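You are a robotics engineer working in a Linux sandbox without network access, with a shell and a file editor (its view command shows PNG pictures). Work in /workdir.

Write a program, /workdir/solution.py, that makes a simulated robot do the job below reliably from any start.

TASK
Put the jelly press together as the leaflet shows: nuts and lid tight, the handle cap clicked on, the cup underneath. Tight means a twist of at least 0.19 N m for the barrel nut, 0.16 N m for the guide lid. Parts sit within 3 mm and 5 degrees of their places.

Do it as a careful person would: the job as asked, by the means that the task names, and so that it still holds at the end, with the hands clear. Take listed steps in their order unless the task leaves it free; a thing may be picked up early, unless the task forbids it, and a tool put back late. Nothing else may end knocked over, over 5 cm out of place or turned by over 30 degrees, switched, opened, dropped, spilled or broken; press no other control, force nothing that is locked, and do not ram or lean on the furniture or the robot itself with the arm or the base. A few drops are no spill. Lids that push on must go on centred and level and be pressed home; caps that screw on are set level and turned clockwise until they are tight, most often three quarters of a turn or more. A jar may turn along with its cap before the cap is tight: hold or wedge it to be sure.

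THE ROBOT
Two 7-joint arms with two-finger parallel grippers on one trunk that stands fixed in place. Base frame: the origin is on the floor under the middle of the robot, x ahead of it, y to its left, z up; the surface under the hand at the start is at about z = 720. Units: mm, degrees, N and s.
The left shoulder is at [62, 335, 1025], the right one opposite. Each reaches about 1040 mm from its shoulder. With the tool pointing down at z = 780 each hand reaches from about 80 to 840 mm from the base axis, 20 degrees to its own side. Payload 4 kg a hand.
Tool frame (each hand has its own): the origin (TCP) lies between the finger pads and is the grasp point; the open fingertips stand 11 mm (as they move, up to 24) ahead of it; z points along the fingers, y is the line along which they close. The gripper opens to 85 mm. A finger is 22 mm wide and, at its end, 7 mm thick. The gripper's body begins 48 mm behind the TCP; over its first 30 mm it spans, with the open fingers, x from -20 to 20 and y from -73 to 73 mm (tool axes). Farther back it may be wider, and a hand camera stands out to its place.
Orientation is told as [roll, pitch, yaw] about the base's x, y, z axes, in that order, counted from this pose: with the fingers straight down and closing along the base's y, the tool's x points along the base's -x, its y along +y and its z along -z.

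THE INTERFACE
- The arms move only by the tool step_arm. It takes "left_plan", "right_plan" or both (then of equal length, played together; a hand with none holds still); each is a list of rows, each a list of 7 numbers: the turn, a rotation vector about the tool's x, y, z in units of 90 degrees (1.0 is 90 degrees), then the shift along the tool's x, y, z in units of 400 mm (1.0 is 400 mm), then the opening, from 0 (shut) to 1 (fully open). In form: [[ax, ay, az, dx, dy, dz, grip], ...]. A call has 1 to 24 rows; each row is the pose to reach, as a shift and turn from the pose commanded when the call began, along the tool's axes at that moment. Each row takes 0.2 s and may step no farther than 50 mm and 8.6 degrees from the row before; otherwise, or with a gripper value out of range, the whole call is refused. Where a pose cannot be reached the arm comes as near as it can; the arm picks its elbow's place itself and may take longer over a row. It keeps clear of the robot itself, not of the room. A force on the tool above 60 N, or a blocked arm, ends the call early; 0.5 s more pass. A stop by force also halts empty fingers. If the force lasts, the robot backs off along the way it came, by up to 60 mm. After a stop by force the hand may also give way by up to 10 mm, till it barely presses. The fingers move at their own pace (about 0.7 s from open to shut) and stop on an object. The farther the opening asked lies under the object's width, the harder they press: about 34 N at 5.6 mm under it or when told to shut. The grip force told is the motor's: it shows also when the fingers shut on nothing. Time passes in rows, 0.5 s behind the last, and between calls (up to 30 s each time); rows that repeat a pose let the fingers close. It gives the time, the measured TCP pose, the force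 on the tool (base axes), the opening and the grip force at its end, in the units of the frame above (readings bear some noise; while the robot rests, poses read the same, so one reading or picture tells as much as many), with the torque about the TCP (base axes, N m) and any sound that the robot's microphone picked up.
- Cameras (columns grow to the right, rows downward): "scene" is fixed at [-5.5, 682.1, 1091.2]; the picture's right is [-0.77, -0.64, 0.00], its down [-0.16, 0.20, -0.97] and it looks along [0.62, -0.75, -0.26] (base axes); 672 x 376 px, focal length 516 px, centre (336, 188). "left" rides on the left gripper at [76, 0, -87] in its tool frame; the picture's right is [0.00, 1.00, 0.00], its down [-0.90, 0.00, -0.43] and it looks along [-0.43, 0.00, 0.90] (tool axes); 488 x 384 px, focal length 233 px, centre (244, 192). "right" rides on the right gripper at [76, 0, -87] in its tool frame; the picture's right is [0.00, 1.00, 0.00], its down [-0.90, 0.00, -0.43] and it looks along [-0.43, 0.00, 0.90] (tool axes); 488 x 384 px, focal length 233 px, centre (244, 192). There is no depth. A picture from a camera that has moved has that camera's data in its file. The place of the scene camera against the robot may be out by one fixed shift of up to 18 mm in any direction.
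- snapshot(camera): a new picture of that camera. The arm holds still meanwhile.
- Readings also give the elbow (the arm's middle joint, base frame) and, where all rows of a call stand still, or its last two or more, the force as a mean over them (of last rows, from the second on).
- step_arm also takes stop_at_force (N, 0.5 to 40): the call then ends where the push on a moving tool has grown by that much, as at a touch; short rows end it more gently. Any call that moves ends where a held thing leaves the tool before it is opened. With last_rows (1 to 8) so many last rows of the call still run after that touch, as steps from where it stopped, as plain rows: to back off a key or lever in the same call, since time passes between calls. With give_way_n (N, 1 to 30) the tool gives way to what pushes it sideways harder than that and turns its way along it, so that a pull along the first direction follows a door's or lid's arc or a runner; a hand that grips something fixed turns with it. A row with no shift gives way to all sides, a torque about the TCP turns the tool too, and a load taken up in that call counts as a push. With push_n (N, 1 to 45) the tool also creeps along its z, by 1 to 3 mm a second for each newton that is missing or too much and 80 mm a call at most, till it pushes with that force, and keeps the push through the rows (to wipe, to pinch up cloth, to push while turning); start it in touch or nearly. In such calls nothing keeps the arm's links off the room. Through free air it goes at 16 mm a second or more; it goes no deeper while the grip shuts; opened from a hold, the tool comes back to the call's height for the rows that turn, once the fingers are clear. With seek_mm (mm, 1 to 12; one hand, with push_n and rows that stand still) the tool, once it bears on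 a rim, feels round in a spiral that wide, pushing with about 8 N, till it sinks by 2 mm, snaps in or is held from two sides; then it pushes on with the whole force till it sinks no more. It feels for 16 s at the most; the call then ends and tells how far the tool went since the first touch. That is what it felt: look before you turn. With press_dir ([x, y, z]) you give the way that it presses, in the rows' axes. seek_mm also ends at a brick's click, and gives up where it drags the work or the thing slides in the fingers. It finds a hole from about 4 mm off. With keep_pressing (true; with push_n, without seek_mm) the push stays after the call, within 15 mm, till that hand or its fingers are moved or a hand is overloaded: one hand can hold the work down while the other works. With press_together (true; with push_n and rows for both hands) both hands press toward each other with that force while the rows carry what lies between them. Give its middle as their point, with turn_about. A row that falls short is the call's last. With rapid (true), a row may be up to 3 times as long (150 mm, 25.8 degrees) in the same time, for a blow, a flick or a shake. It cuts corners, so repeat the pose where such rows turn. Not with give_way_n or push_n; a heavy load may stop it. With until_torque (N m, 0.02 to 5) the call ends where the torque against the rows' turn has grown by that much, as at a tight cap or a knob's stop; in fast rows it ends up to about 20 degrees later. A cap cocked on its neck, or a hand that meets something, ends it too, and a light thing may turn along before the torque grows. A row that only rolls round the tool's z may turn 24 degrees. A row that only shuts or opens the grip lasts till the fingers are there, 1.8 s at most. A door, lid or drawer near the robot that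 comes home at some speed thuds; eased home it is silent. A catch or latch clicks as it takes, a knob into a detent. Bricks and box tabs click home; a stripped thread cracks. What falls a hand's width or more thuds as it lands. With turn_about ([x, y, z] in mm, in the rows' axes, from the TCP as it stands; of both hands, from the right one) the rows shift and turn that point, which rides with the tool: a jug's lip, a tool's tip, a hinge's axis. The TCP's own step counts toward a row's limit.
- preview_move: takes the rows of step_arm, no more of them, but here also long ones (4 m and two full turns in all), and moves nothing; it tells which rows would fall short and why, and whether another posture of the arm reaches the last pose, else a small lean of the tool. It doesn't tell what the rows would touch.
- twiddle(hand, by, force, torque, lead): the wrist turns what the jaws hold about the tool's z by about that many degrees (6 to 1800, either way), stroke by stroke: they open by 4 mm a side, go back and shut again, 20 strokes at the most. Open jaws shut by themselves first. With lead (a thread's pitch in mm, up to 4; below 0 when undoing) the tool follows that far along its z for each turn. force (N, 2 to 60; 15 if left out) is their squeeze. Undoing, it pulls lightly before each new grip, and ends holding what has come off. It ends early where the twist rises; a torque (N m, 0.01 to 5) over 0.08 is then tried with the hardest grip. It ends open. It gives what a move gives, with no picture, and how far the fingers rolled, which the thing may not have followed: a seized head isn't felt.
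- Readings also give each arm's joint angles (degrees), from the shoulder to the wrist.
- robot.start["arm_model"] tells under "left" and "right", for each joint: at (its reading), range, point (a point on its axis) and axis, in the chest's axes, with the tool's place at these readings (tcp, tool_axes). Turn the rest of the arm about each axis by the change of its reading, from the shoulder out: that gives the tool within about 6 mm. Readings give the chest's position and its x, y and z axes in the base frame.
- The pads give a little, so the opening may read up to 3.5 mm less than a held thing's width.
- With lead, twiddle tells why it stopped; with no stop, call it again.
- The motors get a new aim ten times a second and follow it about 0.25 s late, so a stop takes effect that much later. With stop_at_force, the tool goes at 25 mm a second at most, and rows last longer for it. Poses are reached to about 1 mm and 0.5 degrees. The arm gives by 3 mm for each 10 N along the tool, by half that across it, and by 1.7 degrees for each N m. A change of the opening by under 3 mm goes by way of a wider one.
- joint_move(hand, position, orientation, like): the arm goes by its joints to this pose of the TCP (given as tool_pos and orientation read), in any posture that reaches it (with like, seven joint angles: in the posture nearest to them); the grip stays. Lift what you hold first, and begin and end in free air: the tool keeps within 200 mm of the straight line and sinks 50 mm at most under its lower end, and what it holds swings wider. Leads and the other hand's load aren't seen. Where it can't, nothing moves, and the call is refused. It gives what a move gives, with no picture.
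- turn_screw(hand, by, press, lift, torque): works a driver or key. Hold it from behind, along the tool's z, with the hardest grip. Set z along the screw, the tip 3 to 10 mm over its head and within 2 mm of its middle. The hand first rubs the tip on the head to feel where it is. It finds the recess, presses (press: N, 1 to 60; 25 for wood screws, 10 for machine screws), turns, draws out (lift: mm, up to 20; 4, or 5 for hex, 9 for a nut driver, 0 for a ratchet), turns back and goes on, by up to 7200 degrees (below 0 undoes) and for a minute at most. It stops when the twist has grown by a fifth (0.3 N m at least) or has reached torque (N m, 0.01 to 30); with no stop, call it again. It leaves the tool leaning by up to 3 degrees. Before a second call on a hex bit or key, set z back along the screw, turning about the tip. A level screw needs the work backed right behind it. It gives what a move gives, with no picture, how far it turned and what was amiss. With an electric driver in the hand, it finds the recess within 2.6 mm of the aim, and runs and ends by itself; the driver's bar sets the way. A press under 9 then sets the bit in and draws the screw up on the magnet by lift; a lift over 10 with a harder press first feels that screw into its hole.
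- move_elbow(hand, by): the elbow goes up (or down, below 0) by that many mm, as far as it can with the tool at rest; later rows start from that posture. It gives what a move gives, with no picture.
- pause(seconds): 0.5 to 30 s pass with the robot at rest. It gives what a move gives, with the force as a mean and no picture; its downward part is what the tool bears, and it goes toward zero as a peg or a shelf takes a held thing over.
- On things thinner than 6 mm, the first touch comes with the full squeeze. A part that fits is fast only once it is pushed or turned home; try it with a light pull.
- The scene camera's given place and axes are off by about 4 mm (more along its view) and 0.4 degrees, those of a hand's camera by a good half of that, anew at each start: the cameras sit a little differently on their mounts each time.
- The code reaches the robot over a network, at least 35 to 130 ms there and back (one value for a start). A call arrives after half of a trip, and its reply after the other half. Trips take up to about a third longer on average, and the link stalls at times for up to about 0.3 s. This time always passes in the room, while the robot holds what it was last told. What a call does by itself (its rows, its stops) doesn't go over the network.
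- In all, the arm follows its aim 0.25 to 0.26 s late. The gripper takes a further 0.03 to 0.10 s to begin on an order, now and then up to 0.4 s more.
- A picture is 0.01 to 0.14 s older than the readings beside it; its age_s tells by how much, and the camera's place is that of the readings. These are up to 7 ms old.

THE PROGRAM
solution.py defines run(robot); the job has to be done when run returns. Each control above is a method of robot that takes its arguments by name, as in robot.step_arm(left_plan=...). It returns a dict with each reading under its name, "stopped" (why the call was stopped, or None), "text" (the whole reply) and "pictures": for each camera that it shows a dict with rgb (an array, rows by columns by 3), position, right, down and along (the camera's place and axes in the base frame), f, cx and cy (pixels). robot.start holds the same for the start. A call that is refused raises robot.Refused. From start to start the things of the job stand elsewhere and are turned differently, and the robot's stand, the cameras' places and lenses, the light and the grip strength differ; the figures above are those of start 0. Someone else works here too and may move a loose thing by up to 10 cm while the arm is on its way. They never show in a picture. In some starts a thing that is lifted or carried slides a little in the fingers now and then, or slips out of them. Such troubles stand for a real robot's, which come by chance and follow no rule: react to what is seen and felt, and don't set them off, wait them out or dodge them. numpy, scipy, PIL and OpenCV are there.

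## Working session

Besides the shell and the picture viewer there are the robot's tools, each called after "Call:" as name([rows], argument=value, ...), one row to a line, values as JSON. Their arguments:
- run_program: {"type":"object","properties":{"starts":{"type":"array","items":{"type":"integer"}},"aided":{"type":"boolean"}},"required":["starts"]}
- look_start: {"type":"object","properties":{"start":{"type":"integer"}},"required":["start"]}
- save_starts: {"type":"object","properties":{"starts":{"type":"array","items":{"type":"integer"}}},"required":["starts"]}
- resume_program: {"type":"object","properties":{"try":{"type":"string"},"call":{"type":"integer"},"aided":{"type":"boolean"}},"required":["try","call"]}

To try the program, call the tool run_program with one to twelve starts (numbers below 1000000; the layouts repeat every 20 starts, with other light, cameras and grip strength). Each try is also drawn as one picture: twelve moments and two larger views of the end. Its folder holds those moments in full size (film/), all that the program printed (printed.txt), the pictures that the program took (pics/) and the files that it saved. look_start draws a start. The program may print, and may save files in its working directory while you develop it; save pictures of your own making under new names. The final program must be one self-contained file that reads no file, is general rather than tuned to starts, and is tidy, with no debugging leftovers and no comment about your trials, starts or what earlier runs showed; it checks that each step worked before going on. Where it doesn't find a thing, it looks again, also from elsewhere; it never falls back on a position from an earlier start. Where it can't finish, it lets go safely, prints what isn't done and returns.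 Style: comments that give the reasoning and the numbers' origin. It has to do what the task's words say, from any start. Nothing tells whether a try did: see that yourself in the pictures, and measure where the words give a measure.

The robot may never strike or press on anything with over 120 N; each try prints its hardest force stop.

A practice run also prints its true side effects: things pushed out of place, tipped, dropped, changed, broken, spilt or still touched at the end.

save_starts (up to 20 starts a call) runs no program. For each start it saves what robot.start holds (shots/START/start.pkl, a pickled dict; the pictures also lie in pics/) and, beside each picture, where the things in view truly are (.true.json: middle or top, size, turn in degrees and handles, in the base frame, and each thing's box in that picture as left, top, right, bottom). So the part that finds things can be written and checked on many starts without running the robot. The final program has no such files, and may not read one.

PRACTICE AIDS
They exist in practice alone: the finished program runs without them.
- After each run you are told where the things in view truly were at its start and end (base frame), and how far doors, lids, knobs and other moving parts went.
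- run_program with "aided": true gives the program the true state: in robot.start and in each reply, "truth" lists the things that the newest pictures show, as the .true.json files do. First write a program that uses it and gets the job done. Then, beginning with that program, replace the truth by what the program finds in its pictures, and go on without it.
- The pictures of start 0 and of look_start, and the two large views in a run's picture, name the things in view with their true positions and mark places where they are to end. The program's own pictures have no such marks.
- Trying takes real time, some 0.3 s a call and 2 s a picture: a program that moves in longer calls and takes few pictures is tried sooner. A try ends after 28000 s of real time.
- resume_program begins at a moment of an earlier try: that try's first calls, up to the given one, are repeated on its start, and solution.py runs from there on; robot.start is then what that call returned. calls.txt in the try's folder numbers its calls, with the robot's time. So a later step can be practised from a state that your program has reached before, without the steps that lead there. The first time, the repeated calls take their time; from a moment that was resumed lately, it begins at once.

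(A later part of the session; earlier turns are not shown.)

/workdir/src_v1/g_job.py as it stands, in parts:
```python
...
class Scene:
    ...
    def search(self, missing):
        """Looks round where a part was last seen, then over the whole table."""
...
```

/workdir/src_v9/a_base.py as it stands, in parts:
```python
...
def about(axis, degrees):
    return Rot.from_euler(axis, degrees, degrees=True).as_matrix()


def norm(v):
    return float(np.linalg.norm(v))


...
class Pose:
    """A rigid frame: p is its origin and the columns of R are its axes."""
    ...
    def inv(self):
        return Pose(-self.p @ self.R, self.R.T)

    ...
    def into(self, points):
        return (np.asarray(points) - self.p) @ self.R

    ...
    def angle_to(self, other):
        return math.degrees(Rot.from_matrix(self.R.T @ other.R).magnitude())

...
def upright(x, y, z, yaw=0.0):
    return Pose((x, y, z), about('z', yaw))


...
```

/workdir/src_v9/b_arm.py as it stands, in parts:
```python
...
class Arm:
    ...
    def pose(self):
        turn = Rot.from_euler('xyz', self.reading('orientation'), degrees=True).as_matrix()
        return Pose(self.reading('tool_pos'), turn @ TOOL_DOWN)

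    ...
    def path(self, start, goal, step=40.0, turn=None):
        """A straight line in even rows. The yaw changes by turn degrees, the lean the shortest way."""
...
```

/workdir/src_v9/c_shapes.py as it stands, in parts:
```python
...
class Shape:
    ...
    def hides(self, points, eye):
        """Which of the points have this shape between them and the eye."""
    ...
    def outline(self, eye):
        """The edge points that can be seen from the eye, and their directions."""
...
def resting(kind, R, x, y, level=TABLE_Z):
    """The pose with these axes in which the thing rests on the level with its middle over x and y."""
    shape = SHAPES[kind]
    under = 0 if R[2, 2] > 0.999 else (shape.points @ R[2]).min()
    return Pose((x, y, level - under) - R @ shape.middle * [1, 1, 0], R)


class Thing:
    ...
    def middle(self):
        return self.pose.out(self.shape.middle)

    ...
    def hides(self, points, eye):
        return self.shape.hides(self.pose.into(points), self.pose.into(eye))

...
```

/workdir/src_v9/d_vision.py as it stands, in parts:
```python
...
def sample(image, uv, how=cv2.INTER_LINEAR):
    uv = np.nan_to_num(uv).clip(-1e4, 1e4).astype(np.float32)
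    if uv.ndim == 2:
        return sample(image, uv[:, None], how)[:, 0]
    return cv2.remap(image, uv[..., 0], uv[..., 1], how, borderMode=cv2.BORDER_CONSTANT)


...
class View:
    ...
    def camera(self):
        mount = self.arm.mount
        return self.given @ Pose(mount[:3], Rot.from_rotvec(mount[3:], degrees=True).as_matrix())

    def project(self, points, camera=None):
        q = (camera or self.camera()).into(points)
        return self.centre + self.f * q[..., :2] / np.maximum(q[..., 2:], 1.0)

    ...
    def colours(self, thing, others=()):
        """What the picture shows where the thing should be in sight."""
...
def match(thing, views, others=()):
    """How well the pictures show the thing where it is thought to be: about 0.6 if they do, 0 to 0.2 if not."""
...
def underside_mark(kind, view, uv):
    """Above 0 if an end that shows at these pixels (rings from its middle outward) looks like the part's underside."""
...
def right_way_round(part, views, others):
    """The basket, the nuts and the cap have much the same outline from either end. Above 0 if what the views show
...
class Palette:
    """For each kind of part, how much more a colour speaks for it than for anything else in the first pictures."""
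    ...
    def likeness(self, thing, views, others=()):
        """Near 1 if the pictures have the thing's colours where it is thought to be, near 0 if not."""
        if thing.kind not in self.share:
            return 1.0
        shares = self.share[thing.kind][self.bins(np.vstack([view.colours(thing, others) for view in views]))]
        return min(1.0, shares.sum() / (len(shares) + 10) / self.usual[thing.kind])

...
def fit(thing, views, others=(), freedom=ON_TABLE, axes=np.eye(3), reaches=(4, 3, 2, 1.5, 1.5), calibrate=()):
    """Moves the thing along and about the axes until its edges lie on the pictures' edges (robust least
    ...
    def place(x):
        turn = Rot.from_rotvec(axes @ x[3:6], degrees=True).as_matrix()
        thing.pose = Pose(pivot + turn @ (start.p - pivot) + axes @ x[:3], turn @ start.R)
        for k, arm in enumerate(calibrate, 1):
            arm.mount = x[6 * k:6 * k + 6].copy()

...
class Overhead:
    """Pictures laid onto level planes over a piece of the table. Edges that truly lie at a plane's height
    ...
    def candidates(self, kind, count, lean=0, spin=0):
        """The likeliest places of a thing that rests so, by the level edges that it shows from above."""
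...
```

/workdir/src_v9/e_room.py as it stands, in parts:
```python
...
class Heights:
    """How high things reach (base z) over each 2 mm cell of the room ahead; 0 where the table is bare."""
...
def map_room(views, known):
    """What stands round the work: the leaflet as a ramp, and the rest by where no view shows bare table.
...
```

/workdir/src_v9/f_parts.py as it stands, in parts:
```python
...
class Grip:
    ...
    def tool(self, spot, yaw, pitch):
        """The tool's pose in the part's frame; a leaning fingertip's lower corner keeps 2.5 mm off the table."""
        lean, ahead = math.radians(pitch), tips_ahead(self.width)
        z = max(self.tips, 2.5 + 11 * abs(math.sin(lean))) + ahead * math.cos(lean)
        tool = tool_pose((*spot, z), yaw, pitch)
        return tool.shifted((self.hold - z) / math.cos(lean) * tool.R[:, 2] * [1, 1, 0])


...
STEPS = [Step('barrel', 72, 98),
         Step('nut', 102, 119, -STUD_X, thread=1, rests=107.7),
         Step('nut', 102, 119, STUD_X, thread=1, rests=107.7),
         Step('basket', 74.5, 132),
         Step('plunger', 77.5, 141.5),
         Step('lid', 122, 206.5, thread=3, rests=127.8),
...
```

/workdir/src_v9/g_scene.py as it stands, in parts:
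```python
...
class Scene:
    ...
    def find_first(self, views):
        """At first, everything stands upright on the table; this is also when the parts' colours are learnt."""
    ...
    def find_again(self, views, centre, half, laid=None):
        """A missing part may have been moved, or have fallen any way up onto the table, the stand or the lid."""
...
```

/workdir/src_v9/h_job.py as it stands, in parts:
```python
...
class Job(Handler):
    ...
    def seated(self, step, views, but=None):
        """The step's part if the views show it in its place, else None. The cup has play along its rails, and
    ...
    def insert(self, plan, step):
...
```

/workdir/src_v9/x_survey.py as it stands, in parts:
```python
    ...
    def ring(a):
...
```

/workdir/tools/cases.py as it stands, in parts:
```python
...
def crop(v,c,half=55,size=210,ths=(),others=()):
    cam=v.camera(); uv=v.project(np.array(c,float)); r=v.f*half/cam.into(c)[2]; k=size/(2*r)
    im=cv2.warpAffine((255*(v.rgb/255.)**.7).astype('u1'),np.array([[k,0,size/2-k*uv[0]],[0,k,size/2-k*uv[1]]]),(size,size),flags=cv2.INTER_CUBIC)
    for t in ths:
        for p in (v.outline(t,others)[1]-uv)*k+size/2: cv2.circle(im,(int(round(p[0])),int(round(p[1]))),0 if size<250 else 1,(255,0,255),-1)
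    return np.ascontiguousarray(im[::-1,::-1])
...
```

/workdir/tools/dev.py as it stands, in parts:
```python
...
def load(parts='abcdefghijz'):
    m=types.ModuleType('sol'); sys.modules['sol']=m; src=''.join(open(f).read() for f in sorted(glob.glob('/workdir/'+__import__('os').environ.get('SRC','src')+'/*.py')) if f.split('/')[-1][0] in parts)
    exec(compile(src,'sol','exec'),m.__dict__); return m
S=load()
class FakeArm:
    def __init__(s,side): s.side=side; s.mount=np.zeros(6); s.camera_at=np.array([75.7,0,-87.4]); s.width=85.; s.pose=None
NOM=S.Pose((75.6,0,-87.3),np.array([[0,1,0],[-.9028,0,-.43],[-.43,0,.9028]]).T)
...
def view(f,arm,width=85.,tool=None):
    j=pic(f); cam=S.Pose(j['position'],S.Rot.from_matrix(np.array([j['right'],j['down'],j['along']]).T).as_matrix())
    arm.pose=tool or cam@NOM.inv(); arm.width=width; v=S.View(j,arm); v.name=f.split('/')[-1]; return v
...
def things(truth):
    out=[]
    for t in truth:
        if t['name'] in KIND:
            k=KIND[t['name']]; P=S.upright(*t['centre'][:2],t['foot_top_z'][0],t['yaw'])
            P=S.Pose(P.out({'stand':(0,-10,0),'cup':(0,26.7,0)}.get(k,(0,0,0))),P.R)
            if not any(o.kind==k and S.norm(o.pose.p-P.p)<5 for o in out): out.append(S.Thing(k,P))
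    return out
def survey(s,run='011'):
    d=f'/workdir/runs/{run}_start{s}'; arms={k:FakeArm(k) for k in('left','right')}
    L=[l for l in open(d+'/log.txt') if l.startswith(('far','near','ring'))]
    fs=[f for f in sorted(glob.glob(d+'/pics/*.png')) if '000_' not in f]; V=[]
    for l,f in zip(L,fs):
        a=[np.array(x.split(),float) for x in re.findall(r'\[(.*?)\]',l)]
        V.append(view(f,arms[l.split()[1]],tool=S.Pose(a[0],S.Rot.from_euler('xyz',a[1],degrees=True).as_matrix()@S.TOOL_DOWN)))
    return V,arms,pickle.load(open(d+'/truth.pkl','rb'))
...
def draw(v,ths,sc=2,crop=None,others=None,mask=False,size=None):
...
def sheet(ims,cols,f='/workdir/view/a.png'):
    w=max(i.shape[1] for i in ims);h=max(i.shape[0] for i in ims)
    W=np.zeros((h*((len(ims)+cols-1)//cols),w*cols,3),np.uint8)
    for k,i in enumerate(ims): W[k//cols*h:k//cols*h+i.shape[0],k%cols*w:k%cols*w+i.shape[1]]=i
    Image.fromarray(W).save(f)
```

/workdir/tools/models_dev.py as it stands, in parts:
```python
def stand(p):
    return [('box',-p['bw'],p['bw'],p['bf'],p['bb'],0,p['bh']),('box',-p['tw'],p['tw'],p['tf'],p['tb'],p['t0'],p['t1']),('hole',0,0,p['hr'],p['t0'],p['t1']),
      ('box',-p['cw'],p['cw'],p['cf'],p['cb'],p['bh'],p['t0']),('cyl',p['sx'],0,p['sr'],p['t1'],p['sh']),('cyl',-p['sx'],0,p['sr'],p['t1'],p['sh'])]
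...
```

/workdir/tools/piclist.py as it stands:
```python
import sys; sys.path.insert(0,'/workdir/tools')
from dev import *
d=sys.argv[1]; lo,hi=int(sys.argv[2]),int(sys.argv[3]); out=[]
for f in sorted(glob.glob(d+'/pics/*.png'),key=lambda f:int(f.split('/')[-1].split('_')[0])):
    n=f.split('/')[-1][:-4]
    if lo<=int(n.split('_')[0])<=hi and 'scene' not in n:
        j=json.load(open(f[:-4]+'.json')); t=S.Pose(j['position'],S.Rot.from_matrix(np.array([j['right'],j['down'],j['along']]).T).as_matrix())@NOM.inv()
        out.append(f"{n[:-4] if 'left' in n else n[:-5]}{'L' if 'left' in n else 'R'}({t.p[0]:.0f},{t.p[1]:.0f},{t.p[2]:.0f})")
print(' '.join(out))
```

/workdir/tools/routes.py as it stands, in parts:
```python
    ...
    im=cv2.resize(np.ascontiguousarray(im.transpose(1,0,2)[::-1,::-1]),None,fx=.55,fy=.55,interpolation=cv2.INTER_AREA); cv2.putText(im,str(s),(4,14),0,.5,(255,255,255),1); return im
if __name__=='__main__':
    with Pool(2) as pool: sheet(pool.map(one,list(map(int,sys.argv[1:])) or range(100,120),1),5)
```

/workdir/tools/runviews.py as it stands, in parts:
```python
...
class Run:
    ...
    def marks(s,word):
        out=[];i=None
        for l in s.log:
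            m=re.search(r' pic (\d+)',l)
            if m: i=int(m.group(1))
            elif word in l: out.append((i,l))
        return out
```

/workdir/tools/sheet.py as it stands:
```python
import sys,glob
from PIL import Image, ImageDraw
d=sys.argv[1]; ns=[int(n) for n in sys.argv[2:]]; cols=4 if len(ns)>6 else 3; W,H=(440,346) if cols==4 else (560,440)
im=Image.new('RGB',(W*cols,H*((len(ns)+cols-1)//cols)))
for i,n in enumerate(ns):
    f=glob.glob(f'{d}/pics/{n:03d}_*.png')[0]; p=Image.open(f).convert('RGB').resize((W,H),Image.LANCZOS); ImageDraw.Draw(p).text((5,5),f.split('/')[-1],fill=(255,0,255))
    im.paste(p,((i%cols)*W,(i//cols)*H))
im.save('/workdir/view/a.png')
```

View /workdir/view/a.png

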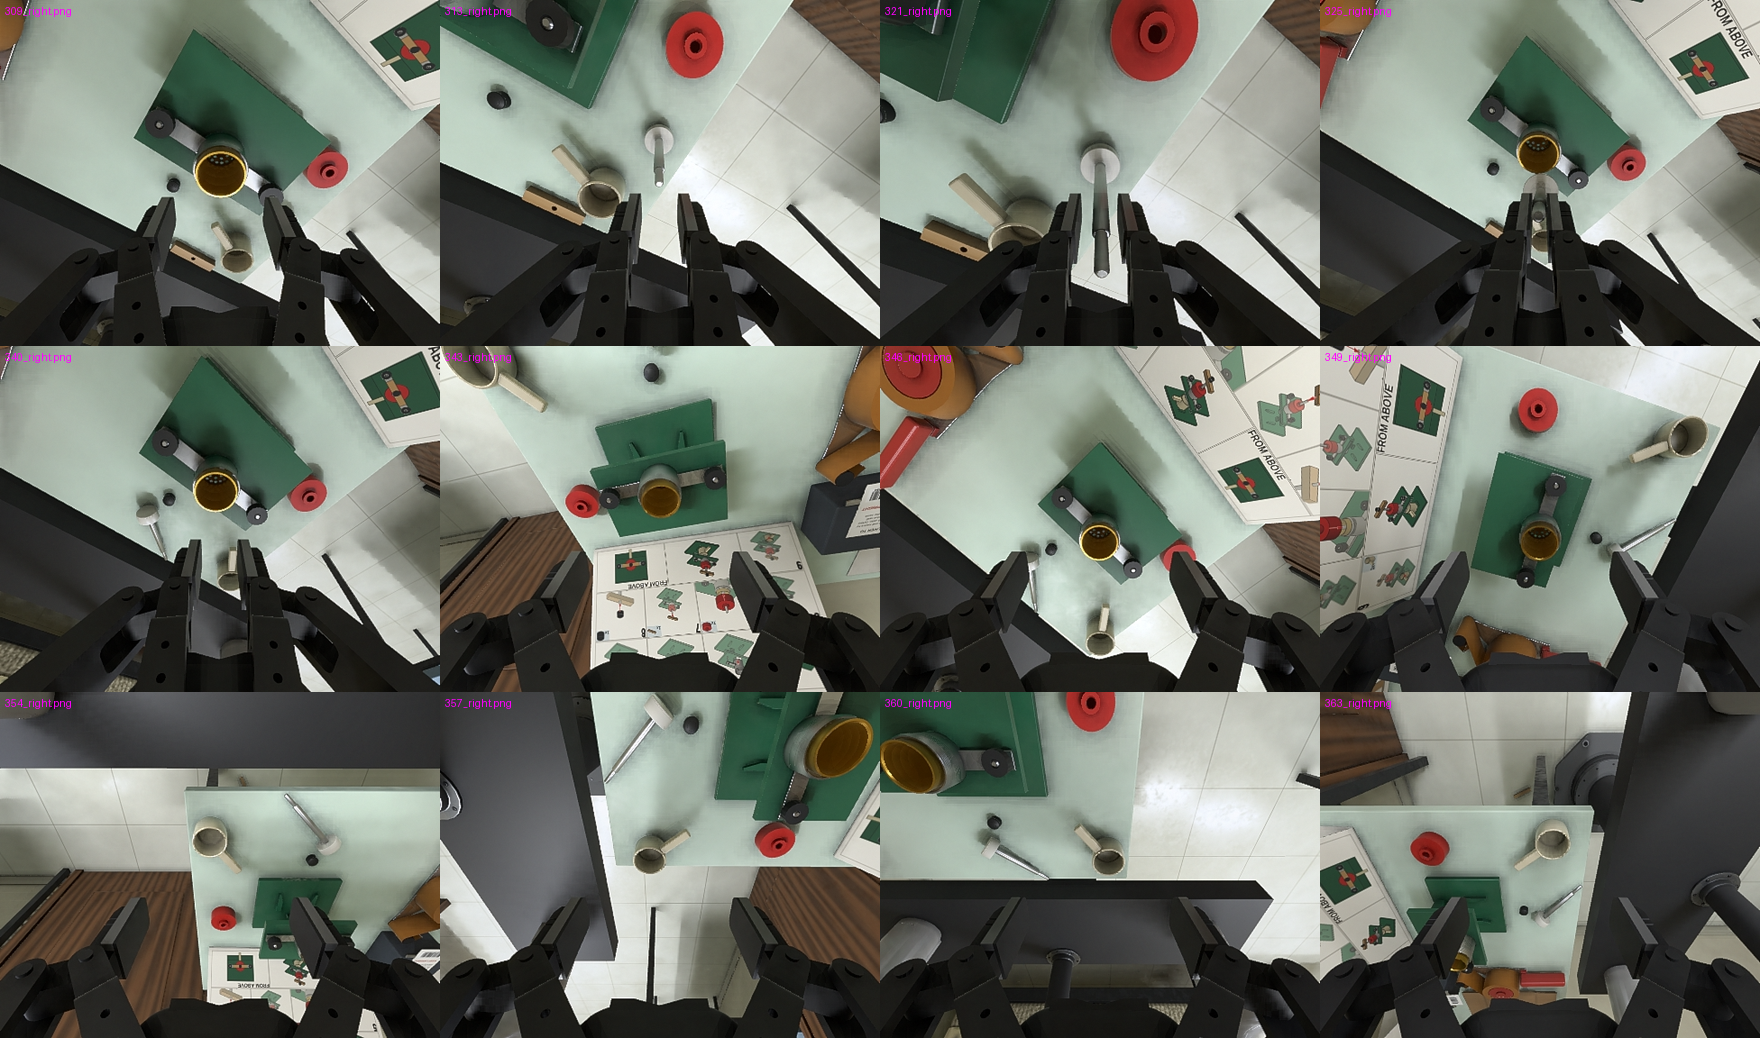

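```bash
cd /workdir && export OMP_NUM_THREADS=1 OPENBLAS_NUM_THREADS=1; python3 tools/piclist.py runs/034_start162 300 560; ls runs/*/views.pkl | cut -d/ -f2 | cut -d_ -f1 | uniq -c | tr '\n' ';'
```

```text
336_L(316,257,894) 340_L(317,257,795) 348_L(371,156,954) 352_L(423,161,927) 355_L(393,203,951) 359_L(250,207,891) 362_L(322,92,886) 366_L(435,166,886) 369_L(363,279,887) 376_R(359,182,897) 384_R(358,182,752) 403_L(420,232,901) 406_L(517,140,890) 409_L(608,240,886) 412_L(509,331,887) 417_L(518,242,896) 425_L(518,241,780) 437_L(259,245,887) 440_L(350,146,886) 443_L(449,238,886) 447_L(357,336,886) 451_L(363,236,909) 456_L(362,236,759) 466_L(305,183,950) 469_L(358,187,927) 472_L(329,230,951) 476_L(284,181,892) 479_L(415,217,888) 483_L(378,346,887) 487_L(269,314,887) 496_L(338,254,908) 501_L(339,254,760) 510_L(388,179,1071) 513_L(570,224,1070) 520_R(389,-80,1070) 524_R(569,-125,1071) 527_R(457,74,982) 530_R(486,105,936) 533_R(517,74,950) 536_R(487,44,929) 543_L(458,67,965) 546_L(494,43,932) 549_L(515,80,950) 553_L(479,103,929) 557_L(298,9,950) 560_L(346,-11,927)
      4 015;     12 016;     12 018;     12 020;     12 021;     12 022;     12 023;     12 025;     12 026;      8 028;     12 029;      4 033;
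```

View /workdir/runs/034_start162/film.png

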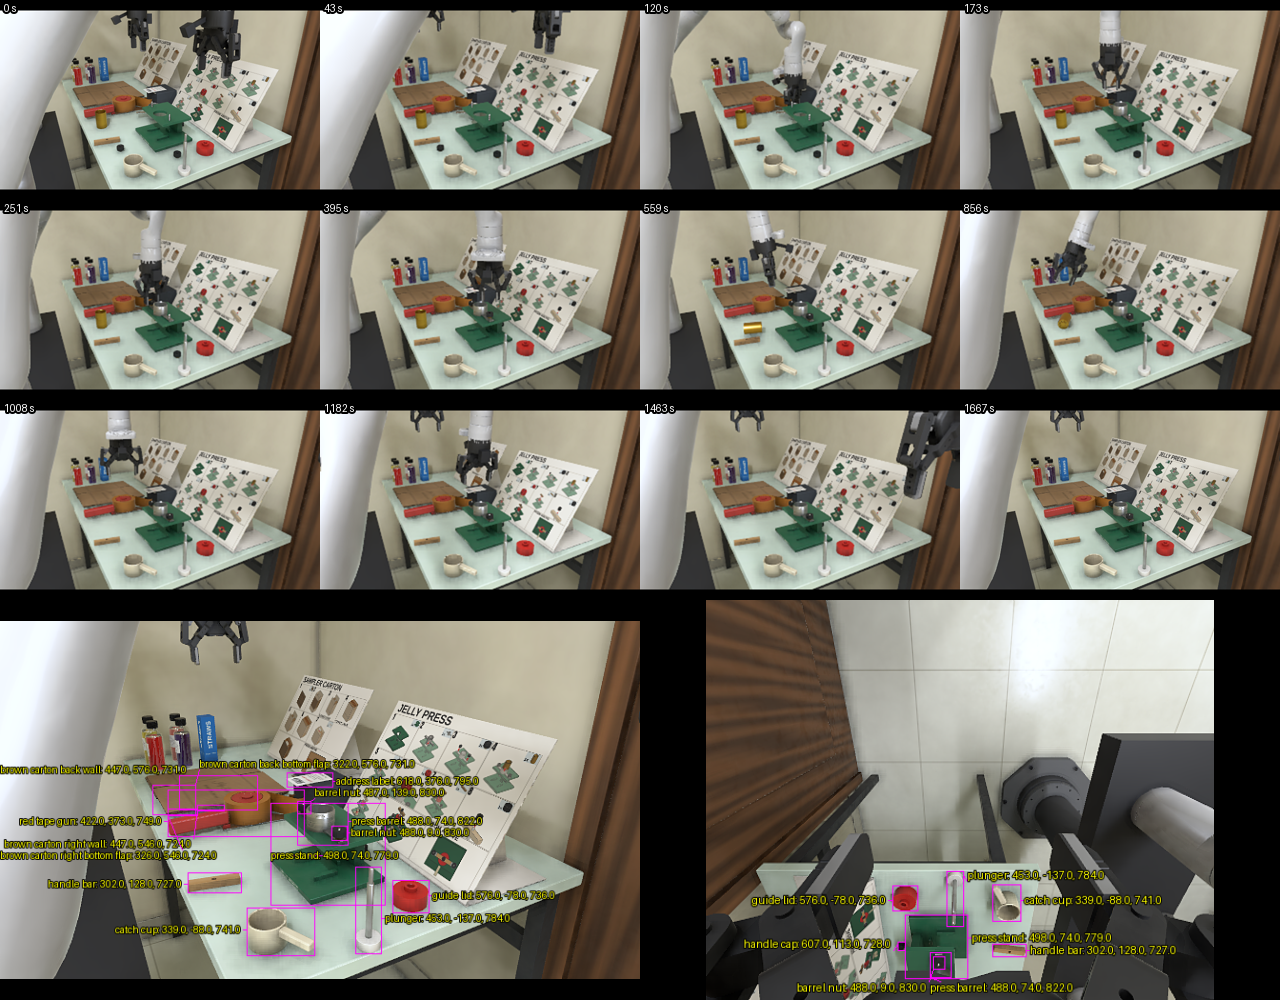

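```bash
cd /workdir && python3 tools/sheet.py runs/034_start162 340 366 384 403 417 425 443 451 456 479 496 501; awk '$1>=285 && $1<=480' runs/034_start162/calls.txt | awk '{printf "%s:%s%s ", $1, $2, ($4=="snapshot"?"P":($4=="step_arm"?"":$4))}'
```

```text
285:509.3 286:510.1 287:510.8 288:511.6 289:512.3 290:513.5 291:515.3 292:528.5twiddle 293:529.3 294:529.9preview_move 295:530.9 296:534.7 297:534.7P 298:535.5 299:540.1 300:540.8 301:540.9P 302:542.4 303:543.3 304:546.5 305:547.7 306:548.9 307:549.7 308:554.1 309:554.1P 310:555.0 311:559.0 312:559.0P 313:559.9 314:563.6 315:563.7P 316:571.5 317:576.8 318:580.4 319:580.4P 320:581.3 321:584.3 322:584.3P 323:585.2 324:588.5 325:588.5P 326:589.4 327:592.3 328:592.4P 329:602.2 330:605.8 331:605.9preview_move 332:606.7 333:612.0 334:615.4 335:615.4P 336:616.2 337:622.6 338:623.5 339:624.2 340:625.0 341:625.8 342:625.8P 343:627.0 344:628.2 345:632.1 346:632.9 347:635.2 348:636.0 349:636.8 350:637.5 351:639.3 352:640.2 353:641.4 354:643.2 355:648.7 356:652.3 357:653.2 358:658.5 359:661.5 360:661.5P 361:662.4 362:665.6 363:665.7P 364:666.6 365:669.5 366:669.6P 367:670.5 368:673.6 369:673.6P 370:679.6preview_move 371:680.4 372:685.7 373:687.9 374:687.9P 375:688.7 376:693.9 377:694.6 378:695.5 379:696.2 380:697.0 381:697.0P 382:698.7 383:699.8 384:703.9 385:704.7 386:706.2 387:708.5 388:709.4 389:710.6 390:712.4 391:718.8 392:720.2 393:720.2P 394:721.1 395:724.3 396:724.3P 397:725.2 398:728.1 399:728.2P 400:729.1 401:732.2 402:732.2P 403:755.7preview_move 404:756.5 405:758.9 406:758.9P 407:759.7 408:766.3 409:767.0 410:767.8 411:767.8P 412:769.9 413:770.7 414:772.0 415:773.4 416:774.5 417:776.6 418:781.9 419:783.7 420:783.7P 421:784.6 422:788.6 423:788.8P 424:789.7 425:793.4 426:793.5P 427:801.5 428:806.9 429:808.5 430:808.5P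 431:809.4 432:812.5 433:812.6P 434:813.4 435:816.4 436:816.4P 437:817.3 438:820.5 439:821.4 440:821.4P 441:844.4 442:847.0 443:850.3joint_move 444:850.4preview_move 445:851.1 446:856.5 447:857.8 448:857.9P 449:858.7 450:865.2 451:866.0 452:866.7 453:866.7P 454:868.3 455:869.1 456:870.4 457:871.5 458:872.6 459:873.8 460:875.6 461:878.7 462:878.8P 463:879.6 464:882.2 465:882.2P 466:883.0 467:888.4 468:890.7 469:891.5 470:896.8 471:899.4 472:899.4P 473:900.2 474:902.8 475:902.8P 476:909.0 477:912.2 478:912.2P 479:913.1 480:916.4 
```

View /workdir/view/a.png

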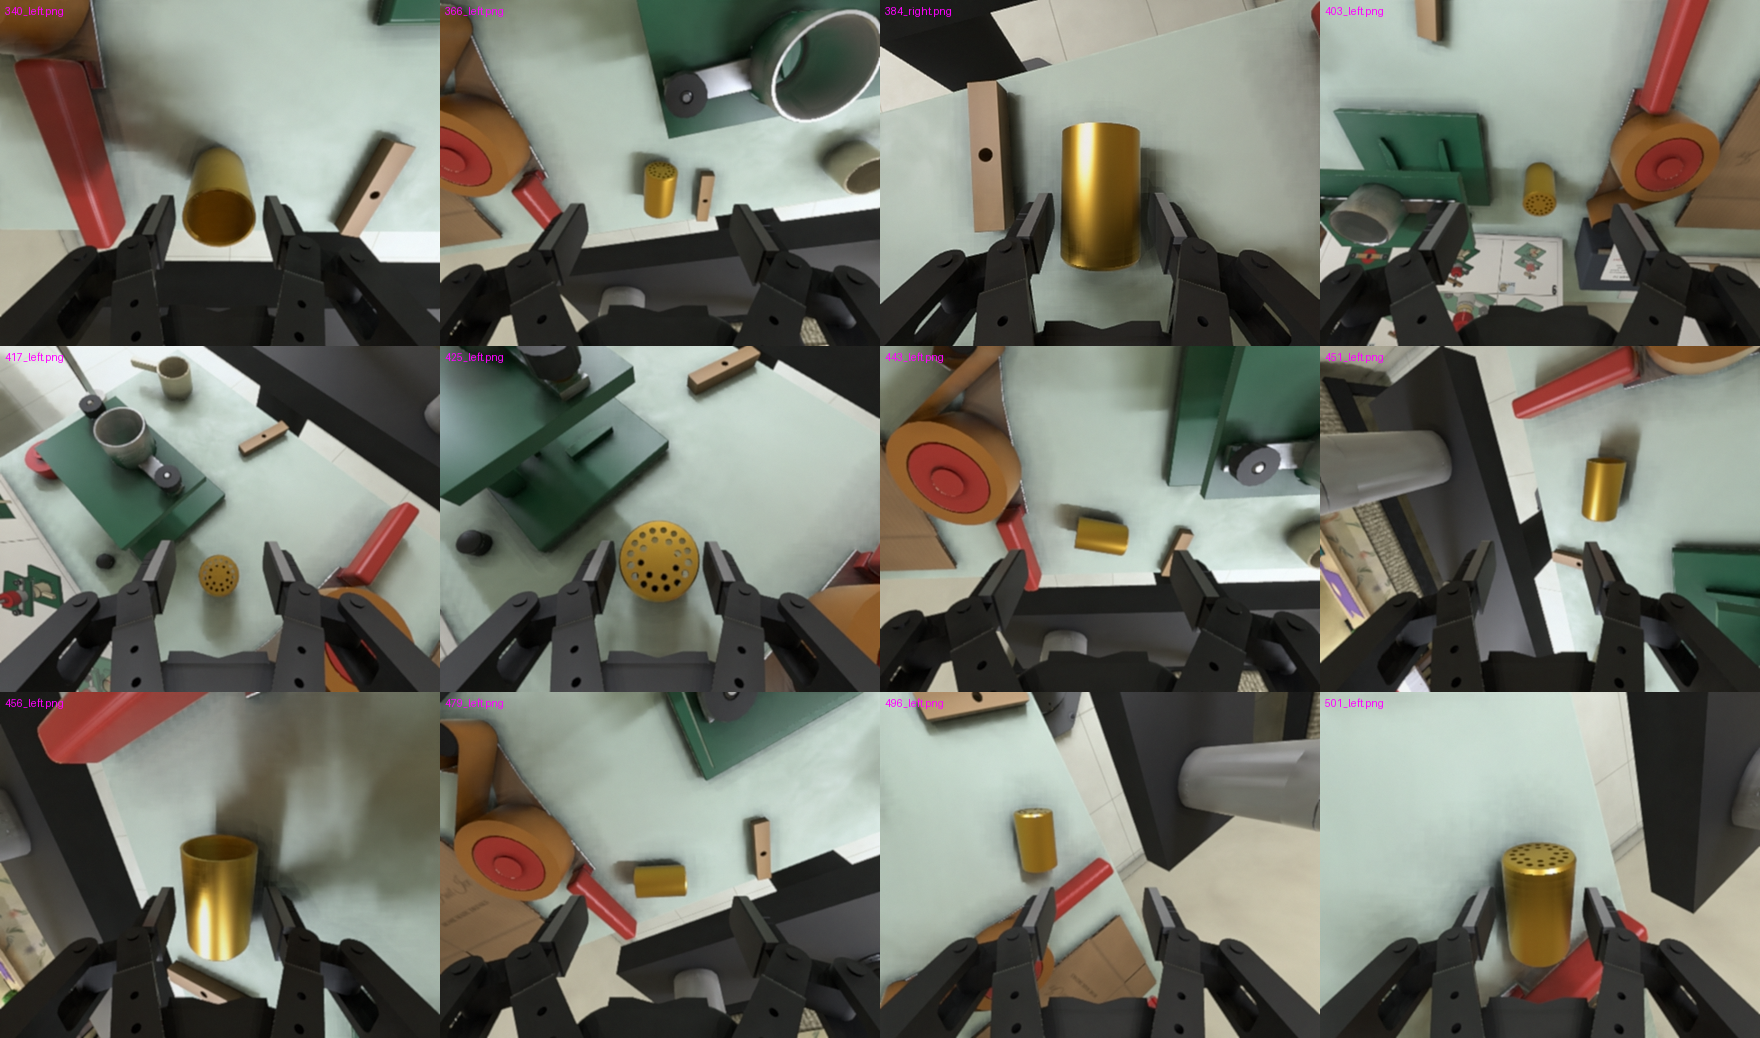

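```bash
cd /workdir && export OMP_NUM_THREADS=1 OPENBLAS_NUM_THREADS=1; cat > tools/replay.py <<'E'
"""Rebuilds a final run's first survey from its pictures."""
import sys; sys.path.insert(0,'/workdir/tools')
from dev import *
Rot=S.Rot
class Run:
    def __init__(s,d,parts=True):
        s.d=d; s.arms={k:FakeArm(k) for k in('left','right')}
        s.fs=sorted([f for f in glob.glob(d+'/pics/*.png') if '/000_' not in f and 'scene' not in f],key=lambda f:int(f.split('/')[-1].split('_')[0]))
        s.by={int(f.split('/')[-1].split('_')[0]):f for f in s.fs}
        first=[s.V(f) for f in s.fs[:12]]
        c=S.Overhead(first[:4],720,(520,50),360).candidates('stand',4)
        for t in c: S.fit(t,first[:4],reaches=(8,6,4,3,2))
        st=max(c,key=lambda t:S.match(t,first[:4])); S.fit(st,first,reaches=(6,4,3,2,1.5),calibrate=list(s.arms.values()))
        j=s.job=S.Job.__new__(S.Job); j.stand=st; j.loose=[]; j.built=[]; j.room=j.likely_room=S.Heights(); j.first=first; j.done=0
        if parts: j.find_first(first)
    def V(s,f,w=85.):
        f=s.by.get(f,f); return view(f,s.arms[f.split('_')[-1][:-4]],w)
    def build(s,n):
        j=s.job
        for step in S.STEPS[len(j.built):n]:
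            j.loose.remove([p for p in j.loose if p.kind==step.kind][0]); j.built.append(S.Thing(step.kind,step.place(j.stand.pose)))
        j.done=n
E
cat > /tmp/r162.py <<'E'
import sys; sys.path.insert(0,'/workdir/tools')
from replay import *
S.note=lambda *a: print('  ',*a) if 'votes' not in a[0] else None
r=Run('runs/034_start162'); j=r.job; r.build(3); j.loose=[p for p in j.loose if p.kind!='basket']
j.room,j.likely_room=S.map_room(j.first,j.things())
S.note=lambda *a: print('  ',*a) if 'votes' not in a[0] else None
for ns,c,h in (((348,352,355),(380,170,720),200),((359,362,366,369),(345,190,741),110)):
    vs=[r.V(n) for n in ns]; j.find_again(vs,np.array(c,float),h); b=j.loose.pop(); print(b.kind,b.middle.round(1),b.pose.R[:,2].round(2))
    f=S.Thing('basket',S.Pose(b.middle)@S.upright(0,0,0,180)@S.Pose(-b.middle)@b.pose); S.fit(f,vs,j.things(),reaches=(3,2,1.5))
    S.note=lambda *a: print('  ',*a)
    for t in (b,f): print(t.pose.R[:,2].round(2),round(S.match(t,vs,j.things()),2),round(S.right_way_round(t,vs,j.things()),2))
    S.note=lambda *a: print('  ',*a) if 'votes' not in a[0] else None
for n in (376,384,403): v=r.V(n,55); print(n,v.tool.p.round(),v.tool.R[:,2].round(2))
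E
cat > /tmp/r168.py <<'E'
import sys; sys.path.insert(0,'/workdir/tools')
from replay import *
r=Run('runs/034_start168'); j=r.job; r.build(4)
part=[p for p in j.loose if p.kind=='plunger'][0]; lo=r.V(321,23); S.fit(part,[lo],reaches=(5,3,2,1.5)); print('low',round(S.match(part,[lo]),2))
ih=lo.tool.inv()@part.pose; ih.p[1]=0; v=r.V(325,10); h0=v.tool@ih; across=v.tool.R[:,1]; axes=np.array([np.cross(across,h0.R[:,2]),across,h0.R[:,2]]).T
held=S.Thing('plunger',h0); slid=S.Thing('plunger',h0); S.fit(slid,[v],freedom=(0,0,6,0,4,0),axes=axes,reaches=(8,6,4,3,2,1.5)); print('taken',round(S.match(held,[v]),2),'slid',round(S.match(slid,[v]),2),len(v.outline(held)[0]))
out=[]; pad=v.tool.out((0,0,10))
for sink in range(0,31,6):
    for tilt in range(-40,41,5):
        T=S.Pose(pad)@S.Pose(R=Rot.from_rotvec(tilt*across,degrees=True).as_matrix())@S.Pose(-pad)
        g=S.Thing('plunger',T@h0@S.upright(0,0,-sink)); S.fit(g,[v],freedom=(2,0,3,0,3,0),axes=axes,reaches=(4,2.5,1.5)); out.append((round(S.match(g,[v]),2),sink,tilt,len(v.outline(g)[0]),g))
out.sort(key=lambda t:-t[0]); print([o[:4] for o in out[:8]])
sheet([draw(lo,[part],crop=40,size=400),draw(v,[held],crop=40,size=400),draw(v,[out[0][4]],crop=40,size=400)],3)
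j.loose.remove(part); j.built.append(S.Thing('plunger',S.STEPS[4].place(j.stand.pose))); r.build(6); j.loose=[p for p in j.loose if p.kind!='bar']
S.note=lambda *a: print('  ',*a)
for ns in ((1005,1008,1011),(1015,1019,1022),(1026,1029,1032),(1039,1042,1045)): j.seated(S.STEPS[6],[r.V(n) for n in ns])
E
(python3 /tmp/r162.py > /tmp/o1 2>&1 & python3 /tmp/r168.py > /tmp/o2 2>&1; wait); cut -c1-220 /tmp/o1 | tail -14; cut -c1-220 /tmp/o2
```

```text
basket [342.5 186.3 741. ] [ 0.96 -0.28  0.  ]
       votes [] [ 1.  -0.3  0. ]
[ 0.96 -0.28  0.  ] 0.6 0.0
       votes [] [-1.   0.3  0. ]
[-0.96  0.28  0.  ] 0.6 0.0
   found basket 0.57 [310. 196. 741.] axis [ 0.96 -0.29  0.  ]  next [(0.53, [-1.0, 0.3, 0.0])]
basket [342.5 186.5 741. ] [ 0.96 -0.29  0.  ]
       votes [ 0.22 -0.15] [ 1.  -0.3  0. ]
[ 0.96 -0.29  0.  ] 0.63 0.03
       votes [-0.24  0.15] [-1.   0.3  0. ]
[-0.96  0.29  0.  ] 0.65 -0.03
376 [359. 182. 897.] [-0.47  0.13 -0.87]
384 [358. 182. 752.] [-0.46  0.14 -0.88]
403 [420. 232. 901.] [ 0.17  0.01 -0.99]
low 0.69
taken 0.05 slid 0.3 103
[(0.47, 0, 10, 107), (0.46, 24, -20, 50), (0.45, 6, 5, 107), (0.45, 12, 5, 108), (0.44, 30, -20, 49), (0.41, 6, -20, 48), (0.41, 18, -20, 50), (0.41, 18, 5, 112)]
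     seated bar 0.08 like 0.01 [  0.    0.1 183. ] 14.5 
     seated bar 0.14 like 0.0 [  0.  -0. 183.] 135.3 
     seated bar 0.0 like 0.0 [  0.   0. 183.] 0.0 
     seated bar 0.4 like 0.0 [ -0.  -0. 183.] 132.7 
```

View /workdir/view/a.png

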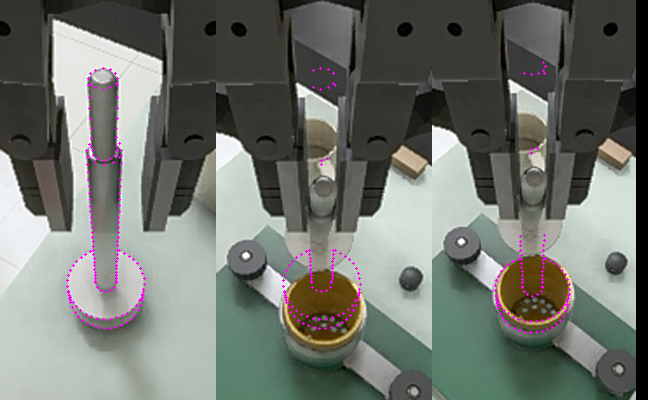

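```bash
cd /workdir && export OMP_NUM_THREADS=1 OPENBLAS_NUM_THREADS=1; cat > tools/holds.py <<'E'
"""For each hold check in dev runs: edge match and colour likeness before the grip and in the hand."""
import sys; sys.path.insert(0,'/workdir/tools')
from dev import *
Rot=S.Rot; OUT=[]
for d in sys.argv[2:]:
  try:
    R=pickle.load(open(d+'/views.pkl','rb')); arms={k:FakeArm(k) for k in('left','right')}
    fs=sorted([f for f in glob.glob(d+'/pics/*.png') if '/000_' not in f and 'scene' not in f],key=lambda f:int(f.split('/')[-1].split('_')[0]))
    def V(i):
        r=R[i]; a=arms[r['side']]; a.camera_at=r['camera_at']; return view(fs[i],a,r['width'],S.Pose(r['p'],r['R']))
    def TH(i): return [S.Thing(k,S.Pose(p,Q)) for k,p,Q in R[i]['things']]
    for r in R[12:]: arms[r['side']].mount=r['mount']
    for r in R[::-1]:
        if r['mount'].any() and R.index(r) if False else False: pass
    pal=S.Palette([V(i) for i in range(12)],TH(12)); L=open(d+'/log.txt').read().splitlines(); pics=[]
    for n,l in enumerate(L):
        m=re.search(r'pic (\d+)',l)
        if m: pics.append(int(m[1]))
        m=re.search(r'sees (\w+) ',l)
        if m: kind=m[1]; low=pics[-1]
        m=re.search(r'  grip \S+ \S+ \[(.*?)\]',l)
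        if m: ihp=np.array(m[1].split(),float)
        if re.search(r'  hold \d',l) and pics[-1]==low+1:
            i=pics[-1]; lo,v=V(low),V(i); part=min([t for t in TH(low) if t.kind==kind],key=lambda t:S.norm(t.pose.p-lo.tool.p))
            ih=lo.tool.inv()@part.pose; ih.p=ihp; part.pose=lo.tool@ih
            h0=v.tool@ih; across=v.tool.R[:,1]; axes=np.array([np.cross(across,h0.R[:,2]),across,h0.R[:,2]]).T
            held=S.Thing(kind,h0); slid=S.Thing(kind,h0); S.fit(slid,[v],freedom=(0,0,6,0,4,3*(kind=='barrel')),axes=axes,reaches=(8,6,4,3,2,1.5))
            before=float(re.findall(r'sees \w+ (\S+)','\n'.join(L[:n]))[-1])
            nxt=' '.join(x[6:60].strip() for x in L[n+1:n+9] if 'TROUBLE' in x or 'pushed' in x)
            OUT.append(dict(run=d[5:],i=i,f=fs[i],kind=kind,before=before,taken=S.match(held,[v]),slid=S.match(slid,[v]),lb=pal.likeness(part,[lo]),lt=pal.likeness(held,[v]),ls=pal.likeness(slid,[v]),n=len(v.colours(held)),sink=float((slid.pose.p-h0.p)@axes[:,2]),nxt=nxt))
  except Exception as e: print(d,repr(e)[:100])
pickle.dump(OUT,open(sys.argv[1],'wb'))
E
(timeout 280 python3 tools/holds.py /tmp/h1.pkl runs/029_* runs/025_* runs/022_* & timeout 280 python3 tools/holds.py /tmp/h2.pkl runs/026_* runs/023_* runs/021_*; wait); python3 - <<'E'
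import pickle,numpy as np
np.set_printoptions(suppress=True,precision=2,linewidth=200)
O=pickle.load(open('/tmp/h1.pkl','rb'))+pickle.load(open('/tmp/h2.pkl','rb'))
for k in 'barrel nut basket plunger lid bar cap cup'.split():
    A=[o for o in O if o['kind']==k]
    for o in A: o['best']=max(o['taken'],o['slid']); o['like']=o['ls'] if o['slid']>o['taken']+.08 else o['lt']
    P=lambda f: np.percentile([f(o) for o in A],[0,3,10,50])
    print(k,len(A),'best',P(lambda o:o['best']),'ratio',P(lambda o:o['best']/o['before']),'like',P(lambda o:o['like']),'n',P(lambda o:o['n']))
for o in O:
    if o['best']/o['before']<.62 or (o['like']<.3 and o['kind']!='barrel'): print(o['run'],o['f'][-13:],o['kind'],*[f'{k} {o[k]:.2f}' for k in ('before','taken','slid','lb','lt','ls','n','sink')],o['nxt'][:80])
E
python3 - <<'E'
from PIL import Image
import sys; sys.path.insert(0,'/workdir/tools')
from dev import *
ims=[]
for n in (359,362,366,369):
    v=view(f'/workdir/runs/034_start162/pics/{n}_left.png',FakeArm('left')); u=v.project(np.array([342.5,186.5,741.])).astype(int)
    ims.append(np.array(Image.fromarray(v.rgb).crop((u[0]-55,u[1]-55,u[0]+55,u[1]+55)).resize((330,330),Image.BICUBIC)))
sheet(ims,4)
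E
```

```text
barrel 60 best [0.36 0.43 0.46 0.52] ratio [0.71 0.81 0.87 1.01] like [0.51 0.59 0.67 0.82] n [145.   145.77 146.   148.  ]
nut 117 best [0.28 0.33 0.36 0.42] ratio [0.55 0.62 0.67 0.86] like [0.6  0.88 0.92 0.95] n [127.   132.48 133.6  139.  ]
basket 50 best [0.52 0.54 0.59 0.66] ratio [0.78 0.79 0.82 0.91] like [0.8  0.83 0.86 0.93] n [147. 148. 148. 149.]
plunger 47 best [0.46 0.49 0.53 0.62] ratio [0.69 0.73 0.79 1.01] like [0.5  0.57 0.84 0.92] n [ 62.    64.38 141.6  145.  ]
lid 45 best [0.53 0.54 0.56 0.62] ratio [0.75 0.77 0.79 0.87] like [0.54 0.69 0.83 0.89] n [146. 146. 146. 148.]
bar 36 best [0.39 0.49 0.55 0.61] ratio [0.54 0.69 0.8  0.88] like [0.42 0.44 0.56 0.72] n [124.   128.15 132.5  137.  ]
cap 39 best [0.35 0.35 0.4  0.43] ratio [0.66 0.68 0.72 0.91] like [0.85 0.87 0.9  0.95] n [125.   125.28 128.8  137.  ]
cup 34 best [0.4  0.43 0.44 0.51] ratio [0.65 0.71 0.74 0.83] like [0.52 0.61 0.79 0.87] n [49. 49. 51. 54.]
029_start113 /204_left.png nut before 0.67 taken 0.40 slid 0.39 lb 0.98 lt 0.97 ls 0.97 n 133.00 sink 0.73 
029_start119 /467_left.png nut before 0.66 taken 0.25 slid 0.36 lb 0.95 lt 0.94 ls 0.94 n 140.00 sink 1.20 
025_start18 /474_left.png nut before 0.56 taken 0.28 slid 0.34 lb 0.96 lt 0.93 ls 0.93 n 141.00 sink 0.01 
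025_start19 /281_left.png nut before 0.64 taken 0.39 slid 0.40 lb 0.95 lt 0.94 ls 0.94 n 141.00 sink 0.28 
022_start9 /218_left.png nut before 0.67 taken 0.41 slid 0.40 lb 0.97 lt 0.95 ls 0.94 n 138.00 sink 0.65 
026_start100 /396_left.png bar before 0.73 taken 0.36 slid 0.39 lb 0.87 lt 0.83 ls 0.82 n 135.00 sink 1.17 
```

View /workdir/view/a.png

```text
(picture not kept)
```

```bash
cd /workdir; export OMP_NUM_THREADS=1 OPENBLAS_NUM_THREADS=1; cat > tools/ends.py <<'E'
"""Samples of the basket's two ends with the old and the new mark; the truth comes from aided runs."""
import sys; sys.path.insert(0,'/workdir/tools')
from dev import *
OUT=[]; ring=np.array([S.about('z',y)[0] for y in range(0,360,15)])
def ends(part,v,others,tag):
    for z,outward in ((part.shape.low[2],-1),(part.shape.high[2],1)):
        cam=v.camera().p; eye=part.pose.into(cam)-z*S.UP
        spots=part.pose.out(np.multiply.outer(np.linspace(9.5,15.5,5),ring[ring@eye<0])+z*S.UP); uv=v.project(spots)
        if outward*eye[2]>.5*S.norm(eye) and S.sample(v.free,uv).min()>.99 and all(o.hides(spots[-1],cam).mean()<.3 for o in others):
            c=v.project(part.pose.out(z*S.UP)); r=int(v.f*26/S.norm(eye))+2; u=c.round().astype(int)
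            if min(u)<r or u[0]>488-r or u[1]>384-r: continue
            OUT.append(dict(tag=tag,end=outward,fallen=part.fallen,dist=S.norm(eye),lab=v.lab[u[1]-r-8:u[1]+r+8,u[0]-r-8:u[0]+r+8].copy(),rgb=v.rgb[u[1]-r:u[1]+r,u[0]-r:u[0]+r].copy(),uv=uv-(u-r-8),old=S.underside_mark('basket',v,uv)))
if __name__=='__main__':
  for d in sys.argv[2:]:
    try:
        R=pickle.load(open(d+'/views.pkl','rb')); arms={k:FakeArm(k) for k in('left','right')}
        fs=sorted([f for f in glob.glob(d+'/pics/*.png') if '/000_' not in f and 'scene' not in f],key=lambda f:int(f.split('/')[-1].split('_')[0]))
        for i,r in enumerate(R):
            T=[S.Thing(k,S.Pose(p,Q)) for k,p,Q in r['things']]; b=[t for t in T if t.kind=='basket']
            if not b or not b[0].fallen: continue
            a=arms[r['side']]; a.camera_at=r['camera_at']; a.mount=r['mount']; v=view(fs[i],a,r['width'],S.Pose(r['p'],r['R'])); o=[t for t in T if t is not b[0]]
            S.fit(b[0],[v],o,reaches=(4,2.5,1.5))
            if S.match(b[0],[v],o)>.4: ends(b[0],v,o,d[5:]+':'+str(i))
    except Exception as e: print(d,repr(e)[:80])
  pickle.dump(OUT,open(sys.argv[1],'wb'))
E
cat > /tmp/r168b.py <<'E'
exec(open('/tmp/r168.py').read().split("out=[]")[0])
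print('like taken',round(j.palette.likeness(held,[v]),2),'slid',round(j.palette.likeness(slid,[v]),2),'low',round(j.palette.likeness(part,[lo]),2))
out=[]; pad=v.tool.out((0,0,10))
for sink in range(0,31,6):
    for tilt in (-30,-25,-20,-15,10):
        T=S.Pose(pad)@S.Pose(R=Rot.from_rotvec(tilt*across,degrees=True).as_matrix())@S.Pose(-pad)
        g=S.Thing('plunger',T@h0@S.upright(0,0,-sink)); S.fit(g,[v],freedom=(3,0,8,0,5,0),axes=axes,reaches=(4,2.5,1.5,1.5)); out.append((round(S.match(g,[v]),2),round(j.palette.likeness(g,[v]),2),round(g.lowest-held.lowest,1),round(g.pose.angle_to(h0))))
print(sorted(out)[::-1][:6])
import pickle
O=pickle.load(open('/tmp/h1.pkl','rb'))+pickle.load(open('/tmp/h2.pkl','rb'))
print('normal products',sorted(round(max(o['taken']*o['lt']**.5,o['slid']*o['ls']**.5),2) for o in O)[:10])
print('sinks',sorted((round(o['sink'],1),o['kind']) for o in O if o['slid']>o['taken']+.08)[:12])
E
(timeout 200 python3 tools/ends.py /tmp/e.pkl runs/02[0-9]_* runs/018_* 2>&1 | grep -v views.pkl | head -5 & timeout 200 python3 /tmp/r168b.py; wait); python3 tools/piclist.py runs/034_start165 290 380; python3 -c "
import pickle; O=pickle.load(open('/tmp/e.pkl','rb')); print(len(O), sum(o['end']<0 for o in O))"
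```

```text
runs/024_start0 FileNotFoundError(2, 'No such file or directory')
runs/027_start110 FileNotFoundError(2, 'No such file or directory')
low 0.69
taken 0.05 slid 0.3 103
like taken 0.28 slid 0.07 low 1.0
[(0.47, np.float64(0.08), np.float64(-2.8), 8), (0.46, np.float64(0.69), np.float64(-23.3), 21), (0.44, np.float64(0.71), np.float64(-26.7), 20), (0.41, np.float64(0.69), np.float64(-6.2), 20), (0.41, np.float64(0.65), np.float64(-17.3), 21), (0.38, np.float64(0.68), np.float64(-11.9), 21)]
normal products [np.float64(0.27), np.float64(0.31), np.float64(0.31), np.float64(0.32), np.float64(0.32), np.float64(0.32), np.float64(0.33), np.float64(0.33), np.float64(0.34), np.float64(0.34)]
sinks [(-8.8, 'bar'), (-7.6, 'bar'), (-5.2, 'barrel'), (-4.6, 'basket'), (-4.2, 'bar'), (-3.9, 'barrel'), (-3.9, 'basket'), (-3.8, 'barrel'), (-3.6, 'barrel'), (-2.7, 'bar'), (-2.5, 'cup'), (-2.0, 'bar')]
290_L(378,113,893) 295_L(378,113,794) 299_L(545,67,942) 310_L(546,68,931) 314_L(403,-53,899) 321_L(403,-52,820) 330_L(437,-16,991) 333_L(488,-23,984) 336_L(470,26,982) 341_L(307,-127,895) 344_L(403,-221,890) 347_L(498,-127,888) 350_L(402,-32,886) 355_L(400,-127,898) 362_L(402,-127,820) 366_L(546,68,977)
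81 41
```

```bash
cd /workdir && export OMP_NUM_THREADS=1 OPENBLAS_NUM_THREADS=1; cat > /tmp/e2.py <<'E'
import sys; sys.path.insert(0,'/workdir/tools')
sys.argv=sys.argv[:1]
from ends import *
import ends as E_
from replay import Run
O=pickle.load(open('/tmp/e.pkl','rb'))
r=Run('runs/034_start162',False); P=S.resting('basket',S.about('z',-16.8)@S.about('y',-90),342.5,186.5)
for n in (359,366):
    v=r.V(n); b=S.Thing('basket',P); S.fit(b,[v],reaches=(4,2.5,1.5)); ends(b,v,[],f'162:{n}')
O+=E_.OUT
for o in O:
    L=o['lab']; spots=np.linalg.norm(cv2.GaussianBlur(L,(0,0),.6)-cv2.medianBlur(L,5),axis=2); s=S.sample(spots,o['uv']); light=np.median(S.sample(L,o['uv'])[...,0])
    o['mean']=s.mean(); o['p60']=np.percentile(s,60)
    dark=cv2.morphologyEx(cv2.GaussianBlur(L[...,0],(0,0),.5),cv2.MORPH_BLACKHAT,np.ones((5,5),np.uint8)); o['bh']=S.sample(dark,o['uv']).mean(); o['bhr']=o['bh']/(light+10)
O.sort(key=lambda o:o['bh']); ims=[]
for o in O:
    im=cv2.resize((255*(o['rgb']/255)**.7).astype('u1'),(110,110),interpolation=cv2.INTER_CUBIC); im=np.vstack([im,np.zeros((26,110,3),'u1')])
    cv2.putText(im,f"{o['bh']:.1f} {o['bhr']:.3f}",(1,121),0,.38,(255,255,255)); cv2.putText(im,f"old {o['old']:.2f} {o['mean']:.1f}",(1,133),0,.38,(0,255,255)); ims.append(im)
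sheet(ims,14)
E
python3 /tmp/e2.py
```

```text
(no output)
```

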